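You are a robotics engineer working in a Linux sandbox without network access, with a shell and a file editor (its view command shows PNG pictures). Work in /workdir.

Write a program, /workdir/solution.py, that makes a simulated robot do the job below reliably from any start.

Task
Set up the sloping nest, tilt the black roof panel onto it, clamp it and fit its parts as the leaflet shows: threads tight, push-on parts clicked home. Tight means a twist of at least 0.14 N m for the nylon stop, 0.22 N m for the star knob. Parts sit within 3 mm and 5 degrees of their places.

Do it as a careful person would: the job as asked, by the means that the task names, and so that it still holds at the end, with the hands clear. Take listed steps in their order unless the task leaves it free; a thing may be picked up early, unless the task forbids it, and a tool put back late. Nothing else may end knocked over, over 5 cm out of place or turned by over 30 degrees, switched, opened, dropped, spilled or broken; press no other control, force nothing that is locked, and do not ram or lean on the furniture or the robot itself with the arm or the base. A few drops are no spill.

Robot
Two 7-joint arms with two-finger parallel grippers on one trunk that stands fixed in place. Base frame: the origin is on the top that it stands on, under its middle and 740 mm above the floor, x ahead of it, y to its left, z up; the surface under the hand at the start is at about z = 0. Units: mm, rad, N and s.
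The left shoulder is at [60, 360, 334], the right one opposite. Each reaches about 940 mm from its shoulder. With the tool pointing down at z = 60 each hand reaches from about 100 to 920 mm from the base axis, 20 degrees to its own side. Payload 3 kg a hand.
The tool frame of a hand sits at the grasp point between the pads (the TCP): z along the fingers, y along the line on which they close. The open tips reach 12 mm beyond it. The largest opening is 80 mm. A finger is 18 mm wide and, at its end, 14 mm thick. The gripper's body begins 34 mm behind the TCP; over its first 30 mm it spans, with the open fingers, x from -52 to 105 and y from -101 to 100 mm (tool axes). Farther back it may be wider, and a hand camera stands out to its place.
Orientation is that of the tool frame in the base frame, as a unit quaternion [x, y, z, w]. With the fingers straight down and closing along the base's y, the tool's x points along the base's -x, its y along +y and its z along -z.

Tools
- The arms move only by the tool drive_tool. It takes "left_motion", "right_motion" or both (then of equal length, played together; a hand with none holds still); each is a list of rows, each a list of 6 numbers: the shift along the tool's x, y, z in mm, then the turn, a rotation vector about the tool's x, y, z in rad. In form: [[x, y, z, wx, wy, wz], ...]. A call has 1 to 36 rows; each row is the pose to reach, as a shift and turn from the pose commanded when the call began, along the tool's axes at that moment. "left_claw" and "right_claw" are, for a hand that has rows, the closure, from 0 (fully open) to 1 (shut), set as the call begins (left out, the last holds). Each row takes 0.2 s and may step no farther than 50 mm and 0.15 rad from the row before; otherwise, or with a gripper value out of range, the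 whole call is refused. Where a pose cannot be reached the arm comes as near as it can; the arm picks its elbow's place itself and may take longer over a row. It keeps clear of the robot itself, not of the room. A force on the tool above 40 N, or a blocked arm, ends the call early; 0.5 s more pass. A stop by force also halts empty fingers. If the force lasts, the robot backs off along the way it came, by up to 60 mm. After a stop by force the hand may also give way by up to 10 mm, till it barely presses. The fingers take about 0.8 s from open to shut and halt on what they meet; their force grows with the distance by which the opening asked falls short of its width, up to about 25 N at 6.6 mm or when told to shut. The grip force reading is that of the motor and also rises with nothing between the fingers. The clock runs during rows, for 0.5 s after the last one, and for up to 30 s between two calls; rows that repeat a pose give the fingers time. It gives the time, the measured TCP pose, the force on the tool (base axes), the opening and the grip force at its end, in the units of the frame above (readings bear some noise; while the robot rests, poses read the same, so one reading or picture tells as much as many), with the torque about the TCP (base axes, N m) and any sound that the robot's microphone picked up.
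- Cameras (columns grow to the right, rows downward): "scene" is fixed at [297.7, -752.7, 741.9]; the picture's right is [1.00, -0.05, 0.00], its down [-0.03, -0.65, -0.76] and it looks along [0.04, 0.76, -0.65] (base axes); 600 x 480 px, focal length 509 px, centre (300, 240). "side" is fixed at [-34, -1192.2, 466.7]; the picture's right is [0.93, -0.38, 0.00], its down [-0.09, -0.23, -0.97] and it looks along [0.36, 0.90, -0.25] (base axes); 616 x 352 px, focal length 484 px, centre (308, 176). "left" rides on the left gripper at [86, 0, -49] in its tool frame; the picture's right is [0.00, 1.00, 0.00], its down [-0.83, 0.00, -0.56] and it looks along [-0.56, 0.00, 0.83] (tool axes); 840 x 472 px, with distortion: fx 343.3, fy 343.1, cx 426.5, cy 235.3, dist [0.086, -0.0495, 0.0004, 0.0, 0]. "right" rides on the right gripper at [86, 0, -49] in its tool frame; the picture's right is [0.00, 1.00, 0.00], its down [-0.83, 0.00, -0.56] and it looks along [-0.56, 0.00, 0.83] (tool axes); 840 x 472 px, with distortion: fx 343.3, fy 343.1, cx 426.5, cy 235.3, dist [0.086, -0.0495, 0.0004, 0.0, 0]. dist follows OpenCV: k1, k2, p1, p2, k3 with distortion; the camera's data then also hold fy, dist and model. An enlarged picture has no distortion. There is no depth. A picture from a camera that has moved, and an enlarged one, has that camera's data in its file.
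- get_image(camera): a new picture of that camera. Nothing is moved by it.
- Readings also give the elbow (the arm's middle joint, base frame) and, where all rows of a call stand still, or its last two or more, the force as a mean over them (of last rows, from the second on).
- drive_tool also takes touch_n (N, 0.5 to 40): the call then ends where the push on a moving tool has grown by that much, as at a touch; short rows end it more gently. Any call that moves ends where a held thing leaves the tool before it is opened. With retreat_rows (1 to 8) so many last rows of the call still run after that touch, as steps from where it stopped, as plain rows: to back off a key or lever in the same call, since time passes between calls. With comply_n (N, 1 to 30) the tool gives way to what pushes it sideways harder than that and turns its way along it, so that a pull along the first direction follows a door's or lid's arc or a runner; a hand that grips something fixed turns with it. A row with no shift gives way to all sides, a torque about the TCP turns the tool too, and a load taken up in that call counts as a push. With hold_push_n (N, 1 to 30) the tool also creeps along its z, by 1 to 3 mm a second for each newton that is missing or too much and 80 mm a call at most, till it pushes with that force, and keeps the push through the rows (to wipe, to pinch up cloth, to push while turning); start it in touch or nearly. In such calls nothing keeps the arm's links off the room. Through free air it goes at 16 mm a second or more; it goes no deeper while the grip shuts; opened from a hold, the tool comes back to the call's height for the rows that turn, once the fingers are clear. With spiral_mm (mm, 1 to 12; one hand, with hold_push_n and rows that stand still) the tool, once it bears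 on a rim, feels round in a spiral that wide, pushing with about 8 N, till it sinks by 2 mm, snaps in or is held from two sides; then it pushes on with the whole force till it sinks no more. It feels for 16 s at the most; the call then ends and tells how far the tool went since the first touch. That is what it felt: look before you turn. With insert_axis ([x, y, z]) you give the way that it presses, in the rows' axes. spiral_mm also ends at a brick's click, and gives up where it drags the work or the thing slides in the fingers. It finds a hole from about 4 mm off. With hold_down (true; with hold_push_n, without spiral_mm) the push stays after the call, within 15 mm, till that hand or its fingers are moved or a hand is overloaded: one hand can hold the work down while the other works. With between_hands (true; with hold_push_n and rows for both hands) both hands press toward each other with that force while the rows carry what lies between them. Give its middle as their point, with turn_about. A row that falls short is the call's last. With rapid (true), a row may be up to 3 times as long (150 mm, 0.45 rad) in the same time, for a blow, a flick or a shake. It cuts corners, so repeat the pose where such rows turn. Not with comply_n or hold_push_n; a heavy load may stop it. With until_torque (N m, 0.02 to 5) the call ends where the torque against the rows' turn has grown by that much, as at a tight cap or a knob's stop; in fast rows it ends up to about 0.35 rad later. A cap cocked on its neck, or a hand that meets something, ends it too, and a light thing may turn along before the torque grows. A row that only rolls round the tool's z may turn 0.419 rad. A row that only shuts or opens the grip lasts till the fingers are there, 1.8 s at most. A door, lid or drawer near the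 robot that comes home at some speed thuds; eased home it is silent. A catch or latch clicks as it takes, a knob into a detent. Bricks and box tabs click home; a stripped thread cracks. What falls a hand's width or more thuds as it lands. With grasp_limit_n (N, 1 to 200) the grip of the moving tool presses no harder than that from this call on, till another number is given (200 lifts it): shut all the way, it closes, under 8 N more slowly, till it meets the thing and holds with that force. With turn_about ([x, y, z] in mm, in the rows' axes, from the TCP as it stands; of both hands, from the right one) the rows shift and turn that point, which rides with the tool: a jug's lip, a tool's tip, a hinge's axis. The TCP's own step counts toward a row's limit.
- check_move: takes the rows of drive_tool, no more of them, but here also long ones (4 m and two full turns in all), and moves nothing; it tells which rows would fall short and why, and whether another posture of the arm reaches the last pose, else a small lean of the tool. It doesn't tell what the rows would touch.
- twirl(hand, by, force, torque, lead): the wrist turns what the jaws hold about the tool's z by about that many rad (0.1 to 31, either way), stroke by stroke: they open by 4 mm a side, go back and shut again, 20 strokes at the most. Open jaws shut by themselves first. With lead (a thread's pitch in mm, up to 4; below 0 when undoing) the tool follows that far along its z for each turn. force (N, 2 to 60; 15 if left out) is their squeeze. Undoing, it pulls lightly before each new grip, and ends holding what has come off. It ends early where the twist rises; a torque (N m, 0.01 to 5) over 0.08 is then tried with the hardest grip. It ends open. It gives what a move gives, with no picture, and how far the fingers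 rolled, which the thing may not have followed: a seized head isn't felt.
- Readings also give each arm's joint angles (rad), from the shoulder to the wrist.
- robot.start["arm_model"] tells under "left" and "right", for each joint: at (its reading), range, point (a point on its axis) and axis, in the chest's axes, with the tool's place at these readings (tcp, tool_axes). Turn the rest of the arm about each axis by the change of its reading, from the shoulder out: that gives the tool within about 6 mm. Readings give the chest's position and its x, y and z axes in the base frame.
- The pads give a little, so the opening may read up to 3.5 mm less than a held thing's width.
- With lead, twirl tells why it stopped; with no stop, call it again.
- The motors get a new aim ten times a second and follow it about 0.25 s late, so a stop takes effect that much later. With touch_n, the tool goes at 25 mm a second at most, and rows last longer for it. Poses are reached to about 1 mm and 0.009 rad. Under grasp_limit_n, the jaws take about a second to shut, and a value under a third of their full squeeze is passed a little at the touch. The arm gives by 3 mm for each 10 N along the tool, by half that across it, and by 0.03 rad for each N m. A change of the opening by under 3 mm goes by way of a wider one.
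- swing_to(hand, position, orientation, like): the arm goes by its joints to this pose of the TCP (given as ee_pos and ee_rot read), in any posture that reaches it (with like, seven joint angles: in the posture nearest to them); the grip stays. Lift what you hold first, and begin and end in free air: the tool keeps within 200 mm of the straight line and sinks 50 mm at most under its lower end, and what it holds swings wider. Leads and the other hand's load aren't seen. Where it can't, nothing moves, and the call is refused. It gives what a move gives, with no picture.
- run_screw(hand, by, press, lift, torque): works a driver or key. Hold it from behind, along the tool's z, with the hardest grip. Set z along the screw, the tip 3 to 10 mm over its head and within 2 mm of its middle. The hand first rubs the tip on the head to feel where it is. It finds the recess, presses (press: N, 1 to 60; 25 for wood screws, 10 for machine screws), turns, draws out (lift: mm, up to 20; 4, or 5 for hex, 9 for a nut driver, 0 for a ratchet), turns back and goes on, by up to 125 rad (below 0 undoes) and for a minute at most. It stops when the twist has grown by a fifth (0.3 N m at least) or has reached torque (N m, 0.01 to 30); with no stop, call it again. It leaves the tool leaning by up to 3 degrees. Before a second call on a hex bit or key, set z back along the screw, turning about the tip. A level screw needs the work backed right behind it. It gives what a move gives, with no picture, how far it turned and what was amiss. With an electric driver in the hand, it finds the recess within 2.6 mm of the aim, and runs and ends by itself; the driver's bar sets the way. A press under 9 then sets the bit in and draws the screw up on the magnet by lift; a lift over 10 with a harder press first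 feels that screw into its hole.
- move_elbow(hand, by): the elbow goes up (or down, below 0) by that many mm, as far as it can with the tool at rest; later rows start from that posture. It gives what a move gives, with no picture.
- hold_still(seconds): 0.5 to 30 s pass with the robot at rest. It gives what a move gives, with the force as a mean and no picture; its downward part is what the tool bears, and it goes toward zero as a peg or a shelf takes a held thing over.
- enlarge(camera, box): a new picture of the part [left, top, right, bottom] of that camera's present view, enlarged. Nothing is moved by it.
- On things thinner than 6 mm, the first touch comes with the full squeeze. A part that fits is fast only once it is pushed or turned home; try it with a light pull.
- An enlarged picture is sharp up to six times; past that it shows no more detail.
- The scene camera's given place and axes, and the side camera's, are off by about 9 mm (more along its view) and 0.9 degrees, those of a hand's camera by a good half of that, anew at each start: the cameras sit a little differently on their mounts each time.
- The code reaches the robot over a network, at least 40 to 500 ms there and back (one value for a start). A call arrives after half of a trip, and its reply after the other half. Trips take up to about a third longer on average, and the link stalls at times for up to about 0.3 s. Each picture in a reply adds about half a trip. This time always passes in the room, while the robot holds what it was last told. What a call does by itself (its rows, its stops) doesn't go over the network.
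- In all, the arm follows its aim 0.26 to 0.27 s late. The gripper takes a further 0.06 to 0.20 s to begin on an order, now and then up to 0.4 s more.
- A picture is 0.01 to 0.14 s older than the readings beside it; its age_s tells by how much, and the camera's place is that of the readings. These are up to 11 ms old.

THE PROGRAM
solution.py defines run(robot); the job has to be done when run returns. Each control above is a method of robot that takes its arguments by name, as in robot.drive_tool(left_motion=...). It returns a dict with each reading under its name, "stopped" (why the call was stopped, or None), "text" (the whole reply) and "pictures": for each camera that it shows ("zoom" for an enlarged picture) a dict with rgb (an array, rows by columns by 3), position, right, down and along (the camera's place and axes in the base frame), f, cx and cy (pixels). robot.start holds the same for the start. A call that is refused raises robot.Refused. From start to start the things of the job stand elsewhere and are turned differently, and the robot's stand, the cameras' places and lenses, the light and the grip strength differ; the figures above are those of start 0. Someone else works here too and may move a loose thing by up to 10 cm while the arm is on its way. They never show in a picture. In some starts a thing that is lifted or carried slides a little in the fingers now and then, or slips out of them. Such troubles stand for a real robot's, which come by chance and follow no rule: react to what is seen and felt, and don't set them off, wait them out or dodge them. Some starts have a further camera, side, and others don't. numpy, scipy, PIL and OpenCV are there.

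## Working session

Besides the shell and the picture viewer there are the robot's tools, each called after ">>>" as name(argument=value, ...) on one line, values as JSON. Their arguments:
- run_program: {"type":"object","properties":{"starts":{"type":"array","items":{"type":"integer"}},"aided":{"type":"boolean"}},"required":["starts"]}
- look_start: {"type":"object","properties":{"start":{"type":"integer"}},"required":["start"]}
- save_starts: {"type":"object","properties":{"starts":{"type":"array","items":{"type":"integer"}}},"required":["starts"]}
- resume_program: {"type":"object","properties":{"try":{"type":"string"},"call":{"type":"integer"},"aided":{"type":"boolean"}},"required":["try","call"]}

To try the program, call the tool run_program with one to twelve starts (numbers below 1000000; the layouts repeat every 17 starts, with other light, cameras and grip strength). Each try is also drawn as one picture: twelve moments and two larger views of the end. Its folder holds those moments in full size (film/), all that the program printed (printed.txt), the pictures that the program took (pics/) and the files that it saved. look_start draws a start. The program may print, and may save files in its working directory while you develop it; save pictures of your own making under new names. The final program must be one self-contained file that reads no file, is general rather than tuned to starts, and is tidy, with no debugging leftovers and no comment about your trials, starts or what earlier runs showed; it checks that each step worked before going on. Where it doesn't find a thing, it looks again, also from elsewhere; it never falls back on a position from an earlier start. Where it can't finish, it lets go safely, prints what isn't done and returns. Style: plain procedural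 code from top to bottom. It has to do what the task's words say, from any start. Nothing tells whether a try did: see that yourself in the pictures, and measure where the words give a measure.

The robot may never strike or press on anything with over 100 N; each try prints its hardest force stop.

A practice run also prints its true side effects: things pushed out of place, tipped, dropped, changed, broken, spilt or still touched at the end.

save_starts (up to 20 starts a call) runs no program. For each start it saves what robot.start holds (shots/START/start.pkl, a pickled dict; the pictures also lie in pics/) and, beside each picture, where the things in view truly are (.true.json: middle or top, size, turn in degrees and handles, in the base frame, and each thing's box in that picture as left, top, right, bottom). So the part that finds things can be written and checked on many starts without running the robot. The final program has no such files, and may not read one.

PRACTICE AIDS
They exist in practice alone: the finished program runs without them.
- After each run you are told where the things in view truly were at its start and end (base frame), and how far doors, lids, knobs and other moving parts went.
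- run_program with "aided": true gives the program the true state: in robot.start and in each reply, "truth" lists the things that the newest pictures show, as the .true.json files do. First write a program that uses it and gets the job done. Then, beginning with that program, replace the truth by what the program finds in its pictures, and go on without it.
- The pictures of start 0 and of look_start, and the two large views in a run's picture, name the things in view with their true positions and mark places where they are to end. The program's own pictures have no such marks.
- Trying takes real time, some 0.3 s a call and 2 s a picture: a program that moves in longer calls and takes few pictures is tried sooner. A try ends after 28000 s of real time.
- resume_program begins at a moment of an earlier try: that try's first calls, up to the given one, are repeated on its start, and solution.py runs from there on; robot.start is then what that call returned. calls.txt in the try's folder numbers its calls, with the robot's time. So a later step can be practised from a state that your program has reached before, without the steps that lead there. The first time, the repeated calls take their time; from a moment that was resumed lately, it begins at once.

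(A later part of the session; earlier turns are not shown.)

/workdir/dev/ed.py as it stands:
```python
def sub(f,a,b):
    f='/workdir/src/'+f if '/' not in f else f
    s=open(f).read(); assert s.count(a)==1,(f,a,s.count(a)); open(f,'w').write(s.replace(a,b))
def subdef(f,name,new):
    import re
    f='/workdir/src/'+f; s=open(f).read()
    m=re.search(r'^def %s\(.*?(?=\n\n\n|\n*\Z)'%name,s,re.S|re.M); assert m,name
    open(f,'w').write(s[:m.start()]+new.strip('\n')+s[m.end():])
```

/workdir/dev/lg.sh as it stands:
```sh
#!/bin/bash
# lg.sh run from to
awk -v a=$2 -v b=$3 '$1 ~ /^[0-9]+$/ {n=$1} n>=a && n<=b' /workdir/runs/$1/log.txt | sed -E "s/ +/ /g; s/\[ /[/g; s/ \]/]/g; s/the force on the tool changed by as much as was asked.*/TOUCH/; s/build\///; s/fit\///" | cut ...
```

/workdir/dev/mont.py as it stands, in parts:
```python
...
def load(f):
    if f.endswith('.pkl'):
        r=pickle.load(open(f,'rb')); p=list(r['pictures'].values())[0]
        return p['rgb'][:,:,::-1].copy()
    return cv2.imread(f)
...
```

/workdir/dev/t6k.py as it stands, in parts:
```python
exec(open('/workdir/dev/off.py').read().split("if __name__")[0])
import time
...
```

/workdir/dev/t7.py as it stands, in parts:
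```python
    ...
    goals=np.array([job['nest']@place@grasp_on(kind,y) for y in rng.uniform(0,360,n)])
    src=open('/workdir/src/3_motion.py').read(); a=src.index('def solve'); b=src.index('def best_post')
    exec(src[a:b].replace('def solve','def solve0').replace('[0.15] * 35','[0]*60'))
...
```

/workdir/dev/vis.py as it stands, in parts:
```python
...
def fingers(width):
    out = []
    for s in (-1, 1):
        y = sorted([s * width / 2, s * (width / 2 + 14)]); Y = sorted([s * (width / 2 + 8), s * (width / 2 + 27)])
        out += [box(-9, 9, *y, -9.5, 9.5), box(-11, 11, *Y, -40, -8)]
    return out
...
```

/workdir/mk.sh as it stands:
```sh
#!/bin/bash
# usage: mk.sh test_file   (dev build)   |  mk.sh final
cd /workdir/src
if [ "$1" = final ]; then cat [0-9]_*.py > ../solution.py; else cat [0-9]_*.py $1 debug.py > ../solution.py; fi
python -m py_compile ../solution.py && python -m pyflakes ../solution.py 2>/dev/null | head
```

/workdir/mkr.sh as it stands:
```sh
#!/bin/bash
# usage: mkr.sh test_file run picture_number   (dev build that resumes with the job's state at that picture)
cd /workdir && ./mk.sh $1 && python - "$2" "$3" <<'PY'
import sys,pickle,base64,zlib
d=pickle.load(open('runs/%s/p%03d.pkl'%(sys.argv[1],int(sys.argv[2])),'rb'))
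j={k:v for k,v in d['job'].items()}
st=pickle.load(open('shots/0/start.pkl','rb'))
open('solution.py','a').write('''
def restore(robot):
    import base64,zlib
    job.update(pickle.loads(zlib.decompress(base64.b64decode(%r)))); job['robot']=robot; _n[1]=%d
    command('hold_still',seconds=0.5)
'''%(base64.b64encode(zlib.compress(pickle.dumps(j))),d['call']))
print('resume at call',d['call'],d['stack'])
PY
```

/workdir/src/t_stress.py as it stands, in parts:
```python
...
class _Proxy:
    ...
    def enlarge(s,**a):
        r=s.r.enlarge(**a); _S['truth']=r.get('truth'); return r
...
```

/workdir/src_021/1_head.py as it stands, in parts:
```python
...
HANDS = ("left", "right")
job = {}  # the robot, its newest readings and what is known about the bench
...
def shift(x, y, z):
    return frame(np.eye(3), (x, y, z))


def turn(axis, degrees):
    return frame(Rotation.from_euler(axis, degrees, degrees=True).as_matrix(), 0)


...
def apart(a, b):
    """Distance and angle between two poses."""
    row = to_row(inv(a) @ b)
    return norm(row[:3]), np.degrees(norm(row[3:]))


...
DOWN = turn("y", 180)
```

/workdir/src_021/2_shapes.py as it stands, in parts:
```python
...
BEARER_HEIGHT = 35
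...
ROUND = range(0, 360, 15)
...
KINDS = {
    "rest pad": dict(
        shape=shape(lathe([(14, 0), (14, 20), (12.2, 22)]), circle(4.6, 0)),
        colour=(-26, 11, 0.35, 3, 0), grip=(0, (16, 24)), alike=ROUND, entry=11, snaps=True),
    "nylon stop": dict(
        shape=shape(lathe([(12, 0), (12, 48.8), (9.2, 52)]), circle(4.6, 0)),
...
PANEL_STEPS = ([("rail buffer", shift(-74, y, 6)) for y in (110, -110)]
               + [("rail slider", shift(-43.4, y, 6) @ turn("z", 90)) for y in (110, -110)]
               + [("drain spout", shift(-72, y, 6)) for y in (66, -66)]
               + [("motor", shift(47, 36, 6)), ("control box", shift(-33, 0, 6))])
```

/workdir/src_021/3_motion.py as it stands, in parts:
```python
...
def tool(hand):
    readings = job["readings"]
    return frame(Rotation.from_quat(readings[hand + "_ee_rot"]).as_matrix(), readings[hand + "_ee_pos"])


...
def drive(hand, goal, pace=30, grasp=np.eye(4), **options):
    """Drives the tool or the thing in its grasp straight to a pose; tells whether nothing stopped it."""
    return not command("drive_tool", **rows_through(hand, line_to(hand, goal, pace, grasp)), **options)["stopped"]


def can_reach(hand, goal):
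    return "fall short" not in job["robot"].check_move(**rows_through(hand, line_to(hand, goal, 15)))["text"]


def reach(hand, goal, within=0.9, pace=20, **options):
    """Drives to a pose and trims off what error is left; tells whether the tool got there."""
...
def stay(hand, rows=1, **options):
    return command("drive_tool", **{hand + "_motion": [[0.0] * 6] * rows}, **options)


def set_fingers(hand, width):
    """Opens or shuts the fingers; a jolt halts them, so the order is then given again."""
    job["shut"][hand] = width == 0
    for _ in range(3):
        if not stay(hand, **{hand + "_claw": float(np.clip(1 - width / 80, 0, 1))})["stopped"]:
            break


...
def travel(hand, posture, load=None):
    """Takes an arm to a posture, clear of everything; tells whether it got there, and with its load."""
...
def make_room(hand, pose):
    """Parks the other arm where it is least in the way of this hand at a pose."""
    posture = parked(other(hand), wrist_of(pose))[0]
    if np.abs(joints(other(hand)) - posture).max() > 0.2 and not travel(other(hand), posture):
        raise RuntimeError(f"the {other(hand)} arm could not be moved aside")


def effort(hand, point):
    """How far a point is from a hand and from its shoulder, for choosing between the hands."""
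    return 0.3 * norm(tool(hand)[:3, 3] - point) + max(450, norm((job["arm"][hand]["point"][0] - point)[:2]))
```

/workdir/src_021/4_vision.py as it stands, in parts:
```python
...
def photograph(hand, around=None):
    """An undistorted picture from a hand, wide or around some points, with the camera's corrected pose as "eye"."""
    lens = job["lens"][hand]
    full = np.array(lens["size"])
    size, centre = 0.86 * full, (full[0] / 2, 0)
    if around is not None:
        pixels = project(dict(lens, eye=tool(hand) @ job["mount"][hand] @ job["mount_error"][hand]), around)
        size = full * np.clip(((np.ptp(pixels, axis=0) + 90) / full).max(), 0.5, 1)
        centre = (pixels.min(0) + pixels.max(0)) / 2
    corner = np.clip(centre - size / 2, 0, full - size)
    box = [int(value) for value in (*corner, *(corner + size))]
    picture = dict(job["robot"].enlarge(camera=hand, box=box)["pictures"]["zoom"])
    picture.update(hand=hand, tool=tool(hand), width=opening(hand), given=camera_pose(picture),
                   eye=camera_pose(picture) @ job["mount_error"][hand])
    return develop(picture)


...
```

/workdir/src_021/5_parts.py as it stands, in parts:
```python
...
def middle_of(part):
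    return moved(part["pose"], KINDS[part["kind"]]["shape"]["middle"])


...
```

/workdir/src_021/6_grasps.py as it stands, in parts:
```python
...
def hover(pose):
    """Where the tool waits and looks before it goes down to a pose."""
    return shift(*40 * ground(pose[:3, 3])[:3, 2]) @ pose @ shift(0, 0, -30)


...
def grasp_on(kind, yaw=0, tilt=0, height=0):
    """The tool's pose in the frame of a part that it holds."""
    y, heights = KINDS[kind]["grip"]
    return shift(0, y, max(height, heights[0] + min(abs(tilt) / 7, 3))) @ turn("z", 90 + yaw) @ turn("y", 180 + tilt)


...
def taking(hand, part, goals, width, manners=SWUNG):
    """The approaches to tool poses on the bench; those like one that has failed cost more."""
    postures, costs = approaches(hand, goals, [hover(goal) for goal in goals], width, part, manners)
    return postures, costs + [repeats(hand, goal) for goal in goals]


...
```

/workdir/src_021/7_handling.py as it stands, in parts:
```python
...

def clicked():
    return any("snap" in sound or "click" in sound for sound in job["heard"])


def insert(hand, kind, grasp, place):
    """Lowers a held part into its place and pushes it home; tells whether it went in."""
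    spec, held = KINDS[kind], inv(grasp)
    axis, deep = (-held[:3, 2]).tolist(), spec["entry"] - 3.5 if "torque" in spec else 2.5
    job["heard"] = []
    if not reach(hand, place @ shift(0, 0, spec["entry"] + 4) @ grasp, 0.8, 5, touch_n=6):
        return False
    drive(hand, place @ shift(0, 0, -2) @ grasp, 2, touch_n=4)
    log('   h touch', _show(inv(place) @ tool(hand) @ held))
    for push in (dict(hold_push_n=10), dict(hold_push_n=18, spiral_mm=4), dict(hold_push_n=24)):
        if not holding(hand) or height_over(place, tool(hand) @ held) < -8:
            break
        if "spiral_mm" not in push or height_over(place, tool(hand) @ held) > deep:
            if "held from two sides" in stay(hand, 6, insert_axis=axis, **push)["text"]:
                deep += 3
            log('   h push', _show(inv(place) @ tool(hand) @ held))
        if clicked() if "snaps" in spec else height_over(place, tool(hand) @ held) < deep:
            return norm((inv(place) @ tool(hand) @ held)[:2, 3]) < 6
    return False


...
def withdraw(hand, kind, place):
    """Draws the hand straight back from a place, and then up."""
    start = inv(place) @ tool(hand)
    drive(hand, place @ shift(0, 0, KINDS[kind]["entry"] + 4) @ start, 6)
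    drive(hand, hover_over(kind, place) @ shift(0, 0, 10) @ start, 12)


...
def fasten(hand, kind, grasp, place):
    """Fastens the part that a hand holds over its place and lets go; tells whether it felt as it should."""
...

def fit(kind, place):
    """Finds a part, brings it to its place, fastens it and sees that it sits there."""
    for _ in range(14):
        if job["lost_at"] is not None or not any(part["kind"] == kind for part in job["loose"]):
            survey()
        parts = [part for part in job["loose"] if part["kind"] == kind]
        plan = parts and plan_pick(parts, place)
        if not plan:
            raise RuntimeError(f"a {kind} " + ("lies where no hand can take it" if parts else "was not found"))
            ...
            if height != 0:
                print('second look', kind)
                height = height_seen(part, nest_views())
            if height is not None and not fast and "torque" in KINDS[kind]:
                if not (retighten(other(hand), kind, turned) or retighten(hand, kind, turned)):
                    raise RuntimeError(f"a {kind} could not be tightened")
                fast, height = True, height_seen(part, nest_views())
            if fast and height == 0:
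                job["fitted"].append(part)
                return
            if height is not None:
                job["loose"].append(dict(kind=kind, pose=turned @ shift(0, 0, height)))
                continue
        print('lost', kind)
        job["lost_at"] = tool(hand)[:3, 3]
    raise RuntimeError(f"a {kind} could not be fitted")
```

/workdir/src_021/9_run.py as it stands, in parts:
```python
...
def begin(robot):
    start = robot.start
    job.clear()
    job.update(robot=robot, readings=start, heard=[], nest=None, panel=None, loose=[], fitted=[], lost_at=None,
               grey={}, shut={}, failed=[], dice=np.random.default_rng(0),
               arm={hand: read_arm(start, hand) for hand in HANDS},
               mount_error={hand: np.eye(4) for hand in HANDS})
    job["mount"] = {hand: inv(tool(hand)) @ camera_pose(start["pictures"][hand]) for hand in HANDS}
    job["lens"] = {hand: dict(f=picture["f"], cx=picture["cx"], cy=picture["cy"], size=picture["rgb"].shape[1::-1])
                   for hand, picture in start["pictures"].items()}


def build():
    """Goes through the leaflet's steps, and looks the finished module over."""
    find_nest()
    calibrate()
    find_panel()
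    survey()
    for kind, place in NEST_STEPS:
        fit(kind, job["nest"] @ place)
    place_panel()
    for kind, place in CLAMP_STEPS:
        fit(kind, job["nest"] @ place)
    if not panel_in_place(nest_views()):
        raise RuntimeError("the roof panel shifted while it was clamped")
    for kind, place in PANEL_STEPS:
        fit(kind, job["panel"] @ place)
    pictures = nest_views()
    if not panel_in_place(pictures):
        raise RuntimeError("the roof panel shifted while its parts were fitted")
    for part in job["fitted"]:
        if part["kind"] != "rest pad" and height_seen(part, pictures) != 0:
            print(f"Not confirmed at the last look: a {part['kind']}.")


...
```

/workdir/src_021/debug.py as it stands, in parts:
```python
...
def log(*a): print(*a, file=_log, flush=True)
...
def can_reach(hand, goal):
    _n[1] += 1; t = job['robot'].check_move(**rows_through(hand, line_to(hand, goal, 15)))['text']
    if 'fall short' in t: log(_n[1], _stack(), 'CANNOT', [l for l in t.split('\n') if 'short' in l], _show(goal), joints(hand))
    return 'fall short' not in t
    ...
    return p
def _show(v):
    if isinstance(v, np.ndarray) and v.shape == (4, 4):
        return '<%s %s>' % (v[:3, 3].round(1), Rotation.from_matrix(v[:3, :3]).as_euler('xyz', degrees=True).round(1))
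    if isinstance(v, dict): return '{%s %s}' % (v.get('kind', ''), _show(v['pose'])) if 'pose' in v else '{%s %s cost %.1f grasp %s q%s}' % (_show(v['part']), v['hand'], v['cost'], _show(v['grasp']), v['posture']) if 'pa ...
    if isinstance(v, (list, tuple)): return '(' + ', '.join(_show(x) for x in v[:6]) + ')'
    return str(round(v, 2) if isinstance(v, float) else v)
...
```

```bash
cd /workdir && dev/lg.sh 021_start122 546 562 200 | grep -v -E "make_room|swing"; grep -h -o "heard: [a-z, ]*" runs/01[4-9]*/log.txt runs/02*/log.txt | sort | uniq -c | sort -rn; grep -E "^[0-9].*heard: .*(pop|crack|click)" runs/01[4-9]*/log.txt runs/02*/log.txt | cut -c1-220; grep -E "^[0-9].*heard: .*snap" runs/01[4-9]*/log.txt runs/02*/log.txt | awk '{print $3}' | sort | uniq -c; python dev/off.py 021_start122 2 0.8 70 71 77 78
```

```text
546 1562.2 fasten/insert/reach/drive r {'touch_n': 6} [348.7 259.4 163.7] F [0.2 0.1 0.] M [-0.04 -0.03 0.] w 11.7 20.4 
547 1563.2 fasten/insert/reach/drive r {'touch_n': 6} [349.2 259.8 165.6] F [0.1 0.4 0.7] M [0.02 -0. 0.] w 11.7 19.9 
548 1565.4 fasten/insert/drive r {'touch_n': 4} [354. 260. 158.8] F [0.3 -1. -0.6] M [0. -0.03 0.01] w 11.7 20.2 ['stopped in row 7 (right hand): TOUCH
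 h touch <[-0.1 1.1 11.3] [0.2 -0.2 -0.]>
549 1567.4 fasten/insert/stay r {'hold_push_n': 10} [359.6 260.1 148.9] F [3.2 -6.8 -9.2] M [0.11 -0.02 0.05] w 11.7 20.4 
 h push <[-0.1 1. -0.] [0.2 -0.3 -0.]>
550 1569.1 fasten/set_fingers/stay r {'right_claw': 0.67} [359.5 260.1 148.9] F [-0.2 -0.5 0.5] M [0.04 -0. -0.] w 25.6 0.0 
551 1570.7 fasten/withdraw/drive r [351.9 261.5 161.9] F [0.1 -0.2 -0.8] M [0.01 0.03 -0.] w 25.6 0.0 
552 1572.3 fasten/withdraw/drive r [340.6 259.8 206.1] F [0.5 0.4 -0.5] M [-0. -0.02 -0.01] w 25.6 0.1 
553 PIC 79 fit
 seen rail slider 0 > 0.73 []
 = plan_direct {{rail slider <[236.9 -172.2 -0.] [0. 0. 103.4]>} left cost 3.8 grasp <[0. 0. 31.] [180. 0. -90.]> q[1.21 0.41 0.03 2.18 -0.03 0.55 -1.64]} 0.3s
556 1581.1 pick/set_fingers/stay l {'left_claw': 0.67} [236.1 948.9 318.6] F [-0.1 0.2 0.3] M [-0.02 0.01 -0.02] w 25.4 0.1 
560 PIC 80 pick
 confirm rail slider 0.57 0.29
 = confirm <[237.1 -172.2 -0.] [0. -0. 103.2]> 0.1s
561 1589.9 pick/reach/drive l [238.6 -173.8 100.9] F [-0.5 0.3 -0.4] M [-0.01 0.01 -0.02] w 25.4 0.1 
562 1590.9 pick/reach/drive l [236.7 -172.3 101.] F [0.4 0.6 -1.] M [0. 0.03 0.] w 25.4 0.1 
    661 heard: snap
     38 heard: thud
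     22 heard: pop
      9 heard: thud, thud
      2 heard: thud, thud, thud
runs/017_start107/log.txt:476 1478.9 fasten/insert/reach/drive r {'touch_n': 6} [346.3 158.6 172.1] F [ 0.7  0.3 -0.9] M [-0.01 -0.01 -0.  ] w 11.2 38.2 ['heard: pop']
runs/017_start107/log.txt:500 1525.0 fasten/insert/reach/drive l {'touch_n': 6} [347.2 -61.2 167.7] F [-0.  -0.5  0.1] M [ 0.01  0.02 -0.02] w 11.3 37.9 ['heard: pop']
runs/017_start7/log.txt:613 1709.6 fit/fasten/set_fingers/stay r {'right_claw': 0.67} [308.4 310.4 146.1] F [ 1.5  0.2 -0.8] M [ 0.    0.04 -0.04] w 26.5 0.0 ['heard: pop']
runs/017_start7/log.txt:633 1740.6 fit/fasten/insert/drive r {'touch_n': 4} [307.   91.  149.5] F [-0.4  0.4 -0.4] M [-0.01  0.04 -0.  ] w 11.1 30.0 ['heard: pop', 'stopped in row 12 (right hand): the force on the tool c
runs/018_start3/log.txt:114 220.8 fit/fasten/set_fingers/stay r {'right_claw': 0.53} [469.5  40.4 163.5] F [-0.1 -0.1  0.1] M [-0.02 -0.02 -0.01] w 38.3 0.2 ['heard: pop']
runs/018_start6/log.txt:137 268.8 fit/fasten/set_fingers/stay r {'right_claw': 0.53} [471.3  39.9 160.5] F [-0.6  0.5 -0.6] M [ 0.02 -0.02 -0.03] w 38.0 0.1 ['heard: pop']
runs/021_start122/log.txt:185 350.2 fit/fasten/set_fingers/stay r {'right_claw': 0.53} [365.2  40.3 103. ] F [ 0.1 -0.5 -0.1] M [0.01 0.01 0.02] w 38.2 0.1 ['heard: pop']
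runs/021_start122/log.txt:498 1434.7 fasten/insert/reach/drive r {'touch_n': 6} [345.6 260.9 167.4] F [ 2.5 -0.4 -2.1] M [-0.04  0.08 -0.01] w 11.5 19.9 ['heard: pop']
runs/021_start122/log.txt:501 1455.5 fit/fasten/insert/stay r {'hold_push_n': 18, 'spiral_mm': 4} [359.8 256.5 157.8] F [ -3.7 -10.7  -8. ] M [ 0.3  -0.03  0.  ] w 11.5 19.3 ['the right tool went since the first touch: [
runs/021_start122/log.txt:574 1610.4 fasten/insert/reach/drive l {'touch_n': 6} [346.7  39.9 164.3] F [-0.4  0.2  0.3] M [-0.    0.02  0.02] w 11.7 19.6 ['heard: pop']
runs/021_start127/log.txt:575 1499.9 fit/fasten/withdraw/drive r  [429.  170.3 233.9] F [ 0.2 -0.4 -0.3] M [-0.01 -0.03 -0.03] w 53.9 0.1 ['heard: pop']
runs/021_start132/log.txt:491 1386.3 fit/fasten/insert/drive r {'touch_n': 4} [353.4 211.  154.4] F [ 0.5 -0.  -0.4] M [-0.03 -0.02 -0.01] w 11.2 26.8 ['heard: pop', 'stopped in row 12 (right hand): the force on the tool
      1 build/place_panel/lay_panel/drive
      1 build/place_panel/set_fingers/stay
     86 fit/fasten/insert/drive
    113 fit/fasten/insert/stay
      2 fit/insert/drive
     10 fit/insert/stay
```

View /workdir/v/a.png

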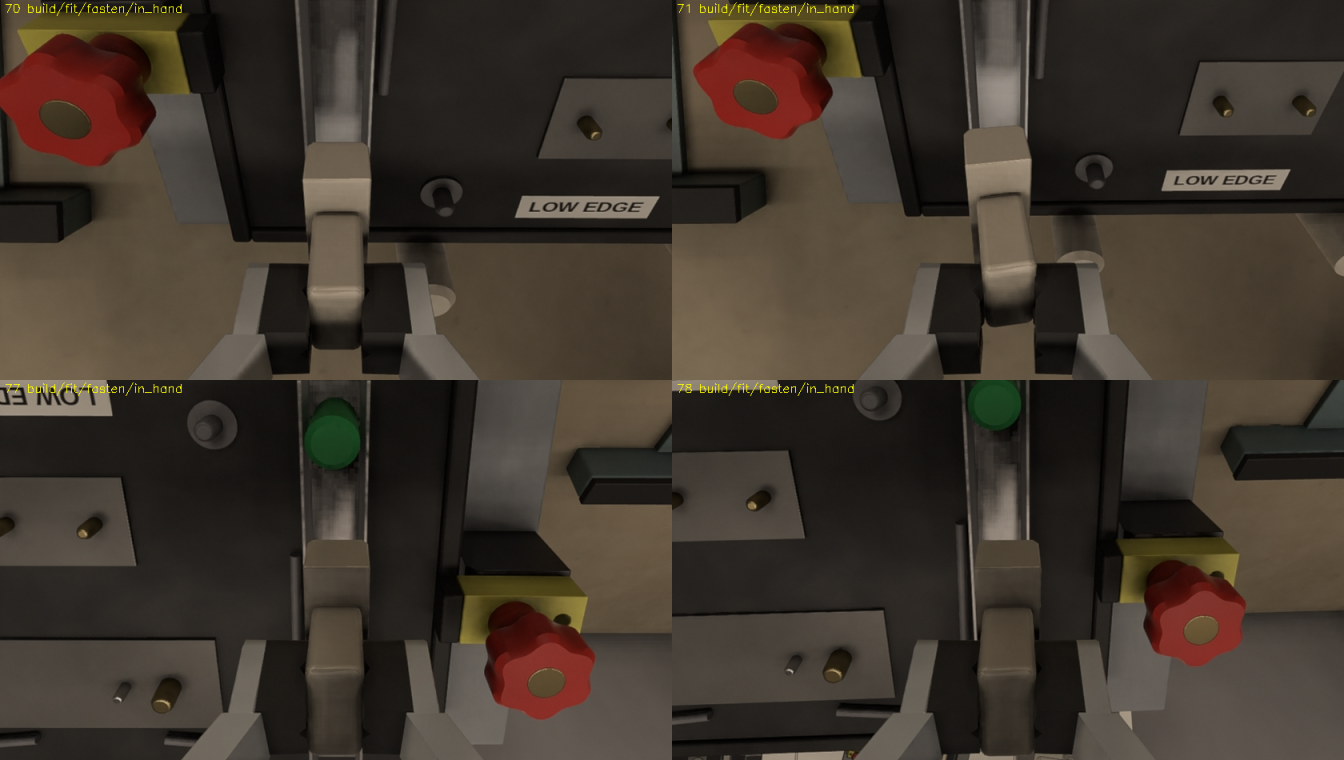

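```bash
cd /workdir && for d in runs/017* runs/021*; do echo -n "${d#runs/} "; grep -E "^[0-9]" $d/log.txt | grep -o -E "^[0-9]+|heard: [a-z, ]*" | awk '/^[0-9]/{n=$1} /heard/{sub("heard: ",""); if ($0!="snap") printf "%s@%s ",$0,n; else printf "s "}'; echo; done; for a in "018_start3 110 116" "018_start6 133 139" "021_start122 181 187" "021_start127 569 576" "017_start7 609 615"; do echo "-- $a"; dev/lg.sh $a 210; done
```

```text
017_start1 s s s s 
017_start106 s s s s s s s s s s 
017_start107 s s s s s s pop@476 s pop@500 s s s s 
017_start111 s s s s s s s s s s 
017_start112 s s s s s s s s s s 
017_start114 s s s s s s s s s s 
017_start116 s s s s s s s s s s 
017_start7 s s s s s s pop@613 pop@633 s s s s 
021_start120 s s s s s s s s s s 
021_start121 s s s s s s s s s s 
021_start122 s s s s pop@185 s s s pop@498 s pop@501 pop@574 s s s s 
021_start125 s s s s s s s s s s 
021_start127 s s s s s s s s s pop@575 s 
021_start130 s s s s s s s s s s 
021_start132 s s s s s s pop@491 s s s s 
021_start134 s s s s s s s s s s 
021_start135 s s s s s s s s s s 
-- 018_start3 110 116
110 212.8 fasten/insert/reach/drive r {'touch_n': 6} [462.6 39. 177.1] F [0.1 -0.5 -0.3] M [0. 0.01 -0.02] w 27.2 23.0 
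111 214.7 fasten/insert/drive r {'touch_n': 4} [465.3 40.9 170.8] F [-0.4 1.2 -0.5] M [-0.03 0.03 -0.02] w 27.2 22.5 ['stopped in row 5 (right hand): TOUCH
 h touch <[-0.4 0. 7.7] [0.1 0.1 0.3]>
112 216.6 fasten/insert/stay r {'hold_push_n': 10} [469. 40.6 164.6] F [3.8 4.2 -2.2] M [-0.06 0.06 -0.02] w 27.2 23.4 
 h push <[-0.1 -0.1 0.5] [-0. 0.1 0.1]>
113 218.6 fasten/insert/stay r {'hold_push_n': 24} [469.3 40.4 163.5] F [16.9 9.8 -15.6] M [-0.12 0.04 -0.1] w 27.2 23.1 ['heard: snap']
 h push <[-0.1 -0.4 -0.6] [0. 0.1 0.3]>
114 220.8 fasten/set_fingers/stay r {'right_claw': 0.53} [469.5 40.4 163.5] F [-0.1 -0.1 0.1] M [-0.02 -0.02 -0.01] w 38.3 0.2 ['heard: pop']
115 222.1 fasten/withdraw/drive r [466. 41.7 170.8] F [0.9 0.7 -0.1] M [0. 0.03 -0.03] w 38.3 0.1 
116 223.7 fasten/withdraw/drive r [453.3 39. 215.6] F [0. -0.1 -0.4] M [-0.03 -0.04 -0.01] w 38.3 0.1 
-- 018_start6 133 139
133 260.9 fasten/insert/reach/drive r {'touch_n': 6} [465.2 38.5 174.6] F [-0.2 -0.2 0.2] M [0.01 0.04 0.03] w 27.1 38.7 
134 262.9 fasten/insert/drive r {'touch_n': 4} [467.8 39.4 169.2] F [-0.4 0.7 0.1] M [0.05 0. -0.02] w 27.1 39.1 ['stopped in row 6 (right hand): TOUCH
 h touch <[-0.3 0.1 9.] [-0.3 -0.2 0.4]>
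135 265.0 fasten/insert/stay r {'hold_push_n': 10} [471. 39.8 161.8] F [-4.6 -0.7 -2.3] M [0.02 -0.03 -0.01] w 27.1 39.1 
 h push <[-1.1 0.9 1.] [0.4 -0.1 0.3]>
136 267.1 fasten/insert/stay r {'hold_push_n': 24} [471.1 39.9 160.5] F [-8.7 8.5 -25.] M [-0.14 -0.04 -0.02] w 27.1 38.7 ['heard: snap']
 h push <[-1.6 1.1 -0.2] [0.1 -0.2 0.3]>
137 268.8 fasten/set_fingers/stay r {'right_claw': 0.53} [471.3 39.9 160.5] F [-0.6 0.5 -0.6] M [0.02 -0.02 -0.03] w 38.0 0.1 ['heard: pop']
138 270.3 fasten/withdraw/drive r [468.5 40. 166.8] F [-0.1 -0.4 -0.2] M [0.01 -0. -0.01] w 38.0 0.0 
139 272.0 fasten/withdraw/drive r [456.4 38.9 211.] F [0.1 -0. -0.4] M [0.01 0.03 -0.] w 38.0 0.1 
-- 021_start122 181 187
181 342.2 fasten/insert/reach/drive r {'touch_n': 6} [357.4 40.8 116.3] F [-0.6 -0.1 0.2] M [0. -0.02 0.01] w 27.0 20.0 
182 344.4 fasten/insert/drive r {'touch_n': 4} [361.5 40.3 110.6] F [-1.6 0.3 -1.] M [0.02 -0.04 0.01] w 27.0 19.7 ['stopped in row 7 (right hand): TOUCH
 h touch <[0.2 -0.2 7.5] [0.3 0. -0.1]>
183 346.4 fasten/insert/stay r {'hold_push_n': 10} [364.5 40.2 104.] F [-1.5 2. -3.7] M [-0.02 -0.05 0.01] w 27.0 19.6 
 h push <[-0.6 -0.4 0.3] [0.2 0.1 -0.2]>
184 348.4 fasten/insert/stay r {'hold_push_n': 24} [364.9 40.5 103.] F [11.8 9.9 -20.4] M [-0.2 -0.05 -0.06] w 27.0 19.7 ['heard: snap']
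 h push <[-0.7 -0.1 -0.8] [0.2 0. -0.3]>
185 350.2 fasten/set_fingers/stay r {'right_claw': 0.53} [365.2 40.3 103.] F [0.1 -0.5 -0.1] M [0.01 0.01 0.02] w 38.2 0.1 ['heard: pop']
186 351.7 fasten/withdraw/drive r [361.5 41. 110.6] F [0. -0.5 0.2] M [-0.01 -0.01 0.03] w 38.2 0.0 
187 353.3 fasten/withdraw/drive r [351.5 40.1 153.8] F [0.1 0.6 0.1] M [-0.04 0.01 0.03] w 38.2 0.1 
-- 021_start127 569 576
569 1490.0 fasten/insert/reach/drive r {'touch_n': 6} [437.1 171.8 193.3] F [0.1 1.2 1.6] M [0.02 0.02 0.03] w 44.0 23.0 
570 1490.9 fasten/insert/reach/drive r {'touch_n': 6} [437.5 170.2 192.9] F [0.4 0.6 2.2] M [0.01 -0.03 0.03] w 44.0 22.9 
571 1493.4 fasten/insert/drive r {'touch_n': 4} [444.8 169.4 180.1] F [0.7 2.9 0.3] M [-0.01 0. -0.01] w 44.0 22.7 ['stopped in row 9 (right hand): TOUCH
 h touch <[0.4 -1. 1.] [0.2 -0. 0.2]>
572 1495.3 fasten/insert/stay r {'hold_push_n': 10} [445.3 170.1 179.1] F [2.8 4. -8.7] M [0.01 -0.02 -0.05] w 44.0 23.4 ['heard: snap']
 h push <[0.5 -0.3 -0.1] [0.1 -0. -0.1]>
573 1497.2 fasten/set_fingers/stay r {'right_claw': 0.32} [445.3 170.1 179.3] F [-0.3 0.4 0.5] M [0.01 0. 0.01] w 53.9 0.1 
574 1498.5 fasten/withdraw/drive r [440.5 169.5 189.4] F [-0.4 -0.1 0.8] M [-0.01 0.04 0.] w 53.9 0.0 
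575 1499.9 fasten/withdraw/drive r [429. 170.3 233.9] F [0.2 -0.4 -0.3] M [-0.01 -0.03 -0.03] w 53.9 0.1 ['heard: pop']
576 PIC 80 fit
 seen motor 0 > 0.56 ['heard: snap', 'heard: pop']
 = plan_direct {{control box <[458.1 -246.9 0.1] [-0. -0. 10.6]>} right cost 3.9 grasp <[0. 0. 16.] [180. 0. -90.]> q[0.28 0.15 0. 2.68 -0. 0.31 -1.48]} 0.3s
-- 017_start7 609 615
609 1703.4 fasten/insert/reach/drive r {'touch_n': 6} [299.5 309.4 164.8] F [-0.6 0.6 0.5] M [0.03 -0.02 -0.03] w 11.5 30.7 
610 1704.3 fasten/insert/reach/drive r {'touch_n': 6} [298.6 309.4 164.2] F [0.7 0.1 -0.5] M [0.04 0.01 -0.] w 11.5 30.0 
611 1706.4 fasten/insert/drive r {'touch_n': 4} [304.1 309.8 154.5] F [1.2 -0.4 1.3] M [0.03 0.04 0.03] w 11.5 30.1 ['stopped in row 7 (right hand): TOUCH
 h touch <[-0.2 0.1 8.7] [0.1 0.1 -0.]>
612 1708.2 fasten/insert/stay r {'hold_push_n': 10} [308.9 310.4 146.3] F [3. 3.9 -9.8] M [-0.12 0.04 -0.03] w 11.5 30.1 
 h push <[-0.8 0.1 -0.8] [0.1 0.1 -0.]>
613 1709.6 fasten/set_fingers/stay r {'right_claw': 0.67} [308.4 310.4 146.1] F [1.5 0.2 -0.8] M [0. 0.04 -0.04] w 26.5 0.0 ['heard: pop']
614 1711.0 fasten/withdraw/drive r [300. 309.9 158.8] F [-0.7 0.1 -0.3] M [0.01 -0. -0.02] w 26.5 0.0 
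615 1712.4 fasten/withdraw/drive r [291.4 310.3 202.1] F [-1.2 0.3 -0.8] M [-0.01 0. 0.04] w 26.5 0.0 
```

```bash
cd /workdir && cat > /tmp/e5.py <<'EOF'
import sys; sys.path.insert(0,'/workdir/dev')
from ed import *
subdef('3_motion.py','command','''
def ask(name, **arguments):
    """Runs one of the robot's controls and counts the snaps and pops of push-on parts that were heard meanwhile."""
    reply = getattr(job["robot"], name)(**arguments)
    for line, sound in product(reply["text"].splitlines(), job["heard"]):
        job["heard"][sound] += line.count(sound) if line.startswith("heard") else 0
    return reply


def command(name, **arguments):
    """Runs a control that moves the robot, and keeps its readings."""
    job["readings"] = ask(name, **arguments)
    return job["readings"]
''')
sub('3_motion.py','job["robot"].check_move(**rows','ask("check_move", **rows')
sub('4_vision.py','job["robot"].enlarge(camera=hand, box=box)','ask("enlarge", camera=hand, box=box)')
sub('9_run.py','heard=[], nest=None','nest=None')
sub('9_run.py','grey={}, shut={}','heard=dict(snap=0, pop=0), grey={}, shut={}')
sub('7_handling.py','''def clicked():
    return any("snap" in sound or "click" in sound for sound in job["heard"])


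''','')
sub('7_handling.py','''    job["heard"] = []
''','''    snaps = job["heard"]["snap"]
''')
sub('7_handling.py','if clicked() if "snaps"','if job["heard"]["snap"] > snaps if "snaps"')
sub('7_handling.py','stay(hand, 6, insert_axis','stay(hand, 10, insert_axis')
sub('7_handling.py','''    drive(hand, place @ shift(0, 0, KINDS[kind]["entry"] + 4) @ start, 6)
''','''    drive(hand, place @ shift(0, 0, 30) @ start, 5)
''')
sub('7_handling.py','''def fit(kind, place):''','''def press(part):
    """Presses on the top of a fitted part with shut fingers."""
    spec = KINDS[part["kind"]]
    top = part["pose"] @ shift(0, spec["grip"][0] / 2, spec["shape"]["point"][:, 2].max())
    for tilt, hand in product((0, 15, -15), sorted(HANDS, key=lambda hand: effort(hand, top[:3, 3]))):
        goals = [top @ turn("yz", (180 + tilt, yaw)) @ shift(0, 0, -12) for yaw in ROUND]
        postures, costs = taking(hand, part, goals, 0)
        goal, posture = goals[np.argmin(costs)], postures[np.argmin(costs)]
        if costs.min() > 8:
            continue
        make_room(hand, goal)
        set_fingers(hand, 0)
        if travel(hand, posture) and can_reach(hand, goal):
            reach(hand, shift(*8 * top[:3, 2]) @ goal, pace=5, touch_n=6)
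            drive(hand, shift(*-4 * top[:3, 2]) @ goal, 2, touch_n=4)
            stay(hand, 8, hold_push_n=14, insert_axis=(-top[:3, 2] @ goal[:3, :3]).tolist())
            drive(hand, hover(goal), 6)
            break


def unclicked():
    """How many of the fitted push-on parts were heard to pop out, and not to snap in again."""
    return sum("snaps" in KINDS[part["kind"]] for part in job["fitted"]) - job["heard"]["snap"] + job["heard"]["pop"]


def press_home(point):
    """While a push-on part is out of its click, presses on those that lie open, the nearest to a point first."""
    covered = job["panel"][2, 3] > 2 * BEARER_HEIGHT
    parts = [part for part in job["fitted"] if "snaps" in KINDS[part["kind"]] and (part["kind"] != "rest pad") == covered]
    for part in sorted(parts, key=lambda part: norm(middle_of(part) - point)):
        if unclicked() > 0:
            press(part)


def fit(kind, place):''')
sub('7_handling.py','''                job["fitted"].append(part)
''','''                job["fitted"].append(part)
                press_home(middle_of(part))
''')
sub('9_run.py','''    for part in job["fitted"]:
        if part["kind"] != "rest pad"''','''    if unclicked() > 0:
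        raise RuntimeError("a push-on part popped out and did not click home again")
    for part in job["fitted"]:
        if part["kind"] != "rest pad"''')
sub('debug.py',"t = job['robot'].check_move(**rows","t = ask('check_move', **rows")
sub('debug.py',"def _show(v):","""_ask = ask
def ask(name, **a):
    r = _ask(name, **a)
    if name in ('enlarge', 'check_move') and 'heard' in r['text']: log('   HEARD in', name, r['text'][-100:])
    return r
def _show(v):""")
EOF
python /tmp/e5.py; sed -i "s/job\['robot'\]=robot; _n/job['robot']=robot; job['heard']=job['heard'] if isinstance(job['heard'],dict) else dict(pop=0,snap=sum('snaps' in KINDS[p['kind']] for p in job['fitted'])); _n/" mkr.sh; dev/lg.sh 021_start132 486 497 200; ls start0/pics; python - <<'EOF'
import json
d=json.load(open('/workdir/shots/0/pics/000_scene.true.json')) if __import__('os').path.exists('/workdir/shots/0/pics/000_scene.true.json') else None
print(d and d.keys()); print([t for t in d['things'] if 'slider' in t['name']][:1])
EOF
ls v | head -40
```

```text
486 1376.8 carry/travel/swing/swing_once r [435.7 -326.2 300.2] F [-0.2 0.7 0.] M [0.03 0. 0.01] w 11.2 27.3 
487 1380.5 carry/travel/swing/swing_once r [346.4 211.6 194.4] F [0.1 1. 0.4] M [-0.02 -0.03 -0.02] w 11.2 26.5 
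489 PIC 70 fasten/in_hand
 in hand <[-0.4 1.7 -5.9] [0. 0. 0.]>
490 1383.2 fasten/insert/reach/drive r {'touch_n': 6} [345.5 210.9 168.9] F [0.5 -0.4 0.2] M [-0.01 0.02 -0.] w 11.2 27.2 
491 1386.3 fasten/insert/drive r {'touch_n': 4} [353.4 211. 154.4] F [0.5 -0. -0.4] M [-0.03 -0.02 -0.01] w 11.2 26.8 ['heard: pop', 'stopped in row 12 (right hand): TOUCH
 h touch <[0.4 -0. 3.5] [-0.1 0.1 0.1]>
492 1388.2 fasten/insert/stay r {'hold_push_n': 10} [354. 211.7 154.1] F [-0. 3.9 -9.7] M [-0.1 -0.17 0.02] w 11.2 27.4 
 h push <[-0.3 0.2 2.9] [-0.3 0.1 0.1]>
493 1402.8 fasten/insert/stay r {'hold_push_n': 18, 'spiral_mm': 4} [356.1 212. 152.5] F [1.4 0.2 -1.6] M [-0.04 -0. -0.01] w 11.2 26.7 ['the right tool went since the first touch: [2.2, 0.3, -1.6]', 
 h push <[-1.4 2.7 0.6] [2.1 1.3 -0.1]>
494 1404.1 fasten/set_fingers/stay r {'right_claw': 0.67} [356.1 212. 152.4] F [0.2 0.6 0.] M [-0. 0.01 -0.04] w 26.2 0.1 
495 1405.6 fasten/withdraw/drive r [346.7 212.3 168.9] F [0.4 0.5 0.] M [0.02 -0.02 0.] w 26.2 0.2 
496 1407.8 fasten/withdraw/drive r [337.9 212.1 209.2] F [0.7 -0.2 0.1] M [0.03 0. 0.02] w 26.2 0.1 
497 PIC 71 fit
 seen rail slider 0 > 0.57 ['heard: pop']
 = plan_direct {{rail slider <[415.6 -398. 0.] [-0. 0. 95.1]>} right cost 3.9 grasp <[0. 0. 31.] [180. 0. 90.]> q[-0.1 -0.01 -0. 2.86 -0. 0.3 -0.2]} 0.3s
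000_left.json
000_left.png
000_right.json
000_right.png
000_scene.json
000_scene.png
000_side.json
000_side.png
dict_keys(['time_s', 'things'])
[{'name': 'rail slider', 'centre': [413.0, -352.0, 18.0], 'size': [16.0, 44.0, 36.0], 'yaw': -126.0, 'tilt': 0, 'foot_top_z': [0.0, 36.0], 'box': [349, 400, 379, 429]}]
a.png
b.png
c.png
d.png
scenes0.png
scenes1.png
scenes2.png
```

```bash
cd /workdir && ls runs | head -8; ls runs/001*/pics | head -30; python - <<'EOF'
import cv2,glob,numpy as np
fs=sorted(glob.glob('/workdir/runs/001*/pics/*zoom*.png'))[:16]
ims=[cv2.resize(cv2.imread(f),(250,150)) for f in fs]
for im,f in zip(ims,fs): cv2.putText(im,f.split('/')[-1],(3,12),0,0.4,(0,255,255))
while len(ims)%4: ims.append(ims[0]*0)
cv2.imwrite('/workdir/v/a.png',np.vstack([np.hstack(ims[i:i+4]) for i in range(0,len(ims),4)]))
EOF
```

```text
002_start0
003_start0
004_start0
005_start0
006_start0
007_start0
007_start1
007_start21ls: cannot access 'runs/001*/pics': No such file or directory
Traceback (most recent call last):
  File "<stdin>", line 6, in <module>
ValueError: need at least one array to concatenate
```

View /workdir/v/a.png

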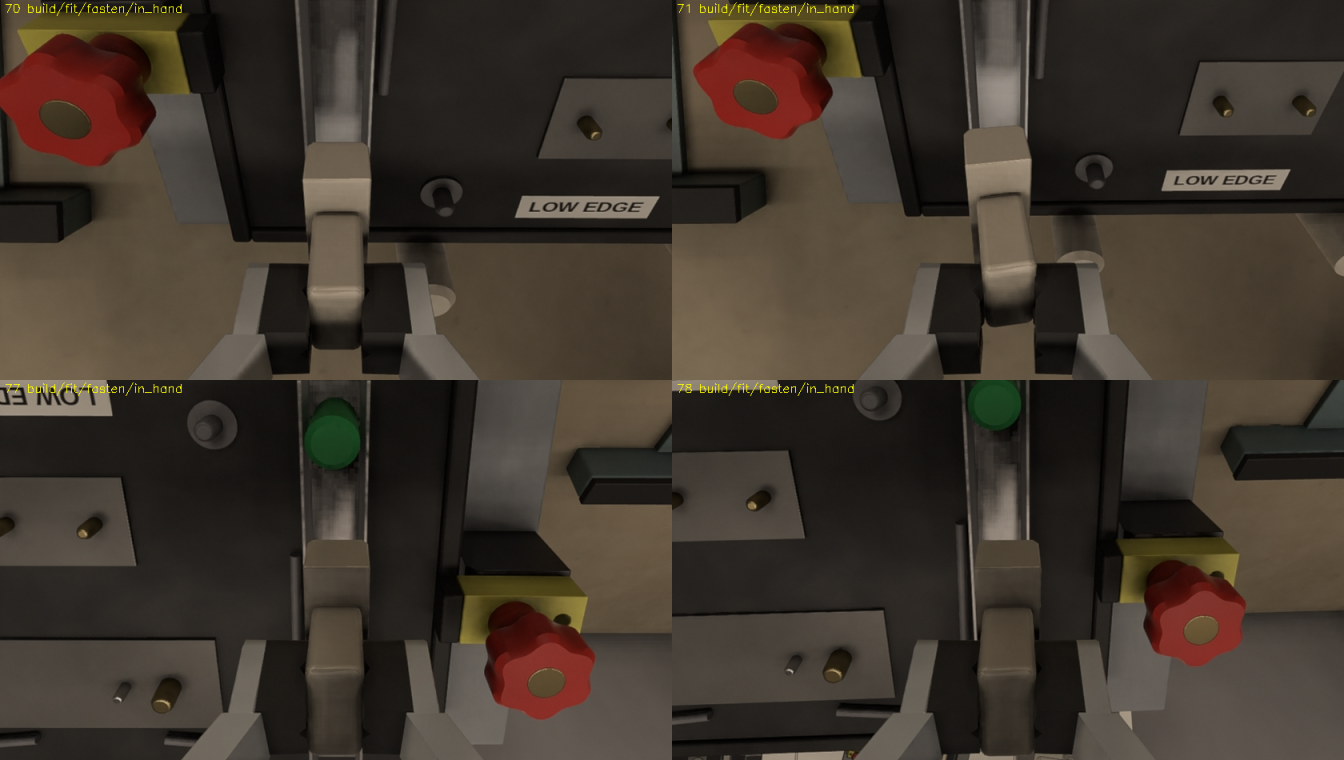

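```bash
cd /workdir && python - <<'EOF'
import cv2,glob,numpy as np
fs=sorted(glob.glob('/workdir/runs/002*/pics/*zoom*.png'))[:12]+sorted(glob.glob('/workdir/runs/003*/pics/*zoom*.png'))[:8]
print(len(fs))
ims=[cv2.resize(cv2.imread(f),(200,120)) for f in fs]
for im,f in zip(ims,fs): cv2.putText(im,f.split('/')[-3][:3]+f.split('/')[-1],(3,12),0,0.4,(0,0,255))
while len(ims)%5: ims.append(ims[0]*0)
cv2.imwrite('/workdir/v/b.png',np.vstack([np.hstack(ims[i:i+5]) for i in range(0,len(ims),5)]))
EOF
```

```text
17
```

View /workdir/v/b.png

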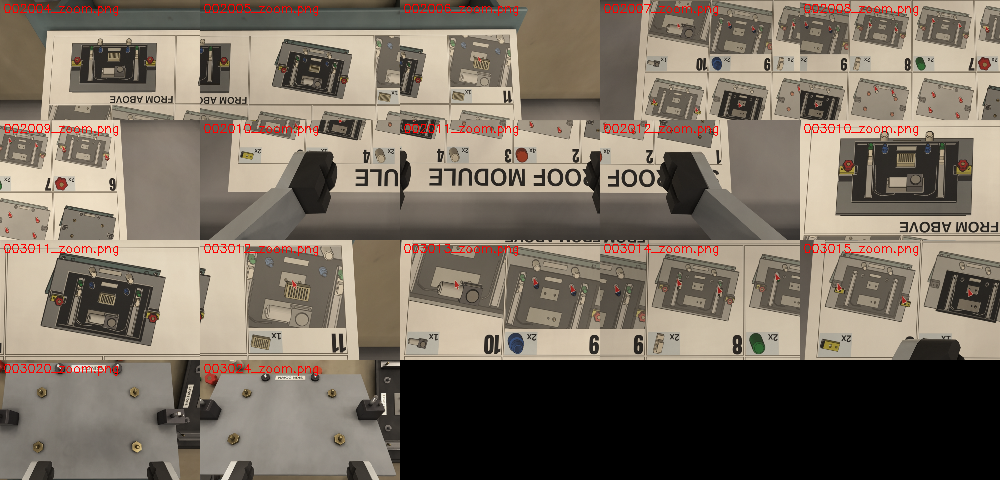

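```bash
cd /workdir && python - <<'EOF'
import cv2,numpy as np
a=cv2.imread('/workdir/runs/003_start0/pics/010_zoom.png')[::-1,::-1]
cv2.imwrite('/workdir/v/b.png',cv2.resize(a,None,fx=1.2,fy=1.2,interpolation=cv2.INTER_CUBIC))
EOF
```

```text
(no output)
```

View /workdir/v/b.png

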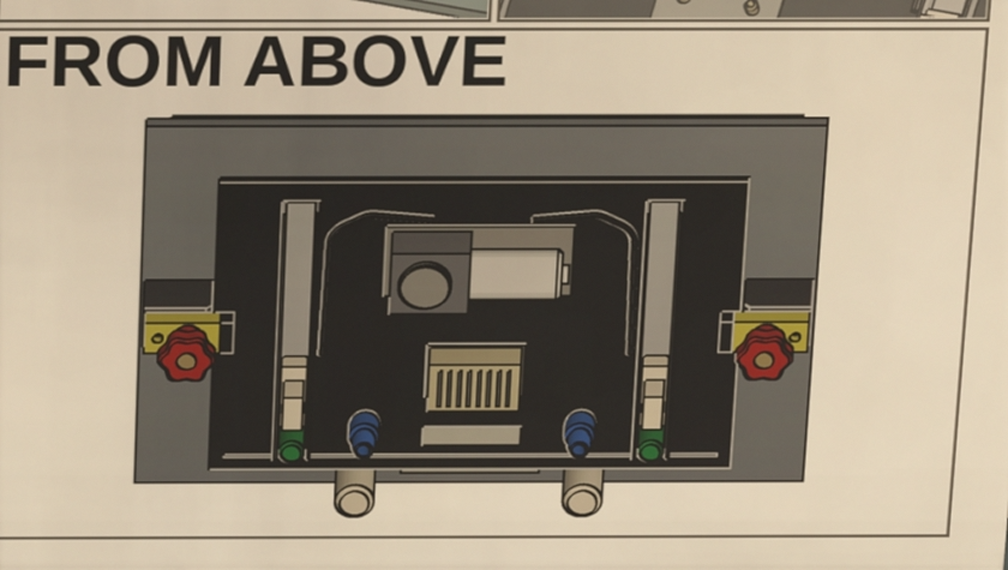

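```bash
cd /workdir && cat > src/t_x.py <<'EOF'
TRACE=['plan_direct']
def _tr(kind):
    r=job['robot'].enlarge(camera='scene',box=[200,100,500,400]); t=r.get('truth') or []
    if isinstance(t,dict): t=t.get('things') or [x for v in t.values() for x in (v if isinstance(v,list) else v.get('things',[]))]
    log('   TRUTH',[[v for k,v in x.items() if k in('centre','tilt')] for x in t if isinstance(x,dict) and kind in x.get('name','')],job['heard'])
def _knock(part,hand,d):
    spec=KINDS[part['kind']]; top=part['pose']@shift(0,0,spec['shape']['point'][:,2].max()-5)
    g=top@shift(*np.multiply(d,-32),0)@DOWN@shift(0,0,-12)
    q,c=taking(hand,None,[g],0); make_room(hand,g); set_fingers(hand,0); travel(hand,q[0]); drive(hand,g,8,touch_n=5)
    for k in range(12):
        n=job['heard']['pop']; drive(hand,top@shift(*np.multiply(d,-24+k),0)@DOWN@shift(0,0,-12),2,touch_n=4)
        if job['heard']['pop']>n: break
    drive(hand,hover(g),10)
def run(robot):
    restore(robot)
    hand='right'; kind='rail slider'; grasp=grasp_on(kind); pl=job['panel']@PANEL_STEPS[2][1]
    pl=min((pl@turn('z',a) for a in (0,180)),key=lambda p:apart(p@grasp,tool(hand))[1])
    print(fasten(hand,kind,grasp,shift(*job['panel'][:3,0]*7)@pl)); _tr('rail'); job['fitted'].append(dict(kind=kind,pose=pl))
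    for b in [p for p in job['fitted'] if p['kind']=='rail buffer']:
        _knock(b,'right',(0,1) if b['pose'][1,3]>100 else (0,-1)); _tr('buffer'); press_home(middle_of(b)); _tr('buffer')
EOF
./mkr.sh t_x.py 021_start132 70
```

```text
resume at call 489 build/fit/fasten/in_hand
```

>>> resume_program(try="021_start132", call=489, aided=true)

```text
start 132: the program ran to its end; ended at 1460 s after 47 calls; force stops 0; side effects: none; picture: runs/022_start132/film.png
truly, at the start (base frame, mm): black roof panel middle [395.0, 455.0, 46.0], turned 0.0 degrees; clamp bar middle [293.0, -59.0, 7.0], turned -75.0 degrees; rail slider middle [435.0, -326.0, 18.0], turned -85.0 degrees; clamp bar middle [152.0, -206.0, 7.0], turned -55.0 degrees; rail slider middle [416.0, -399.0, 18.0], turned -83.0 degrees; rest pad middle [259.0, 308.0, 11.0], turned -121.0 degrees; rest pad middle [288.0, 223.0, 11.0], turned -71.0 degrees; rest pad middle [290.0, 117.0, 11.0], turned -106.0 degrees; rest pad middle [220.0, 84.0, 11.0], turned -89.0 degrees; nylon stop middle [262.0, 14.0, 26.0], turned -63.0 degrees; nylon stop middle [144.0, 37.0, 26.0], turned -95.0 degrees; star knob middle [221.0, -137.0, 15.0], turned -83.0 degrees; rail buffer middle [277.0, -143.0, 17.0], turned -111.0 degrees; drain spout middle [384.0, -199.0, 17.0], turned -103.0 degrees; star knob middle [269.0, -218.0, 15.0], turned -115.0 degrees; rail buffer middle [317.0, -121.0, 17.0], turned -113.0 degrees
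truly, at the end (base frame, mm): black roof panel middle [410.0, 101.0, 145.0], turned -90.0 degrees; clamp bar middle [408.0, -74.0, 148.0], turned -90.0 degrees; rail slider middle [366.0, 212.0, 135.0], turned 90.0 degrees; clamp bar middle [408.0, 276.0, 148.0], turned 90.0 degrees; rail slider middle [416.0, -399.0, 18.0], turned -83.0 degrees; rest pad middle [473.0, -10.0, 157.0], turned -126.0 degrees; rest pad middle [369.0, 210.0, 97.0], turned -46.0 degrees; rest pad middle [369.0, -10.0, 97.0], turned -33.0 degrees; rest pad middle [473.0, 210.0, 157.0], turned -72.0 degrees; nylon stop middle [312.0, 170.0, 81.0], turned -45.0 degrees; nylon stop middle [312.0, 30.0, 81.0], turned -117.0 degrees; star knob middle [398.0, 276.0, 167.0], turned 9.0 degrees; rail buffer middle [340.0, 212.0, 119.0], turned 97.0 degrees; drain spout middle [384.0, -199.0, 17.0], turned -103.0 degrees; star knob middle [398.0, -76.0, 167.0], turned -171.0 degrees; rail buffer middle [340.0, -8.0, 119.0], turned -98.0 degrees
True
```

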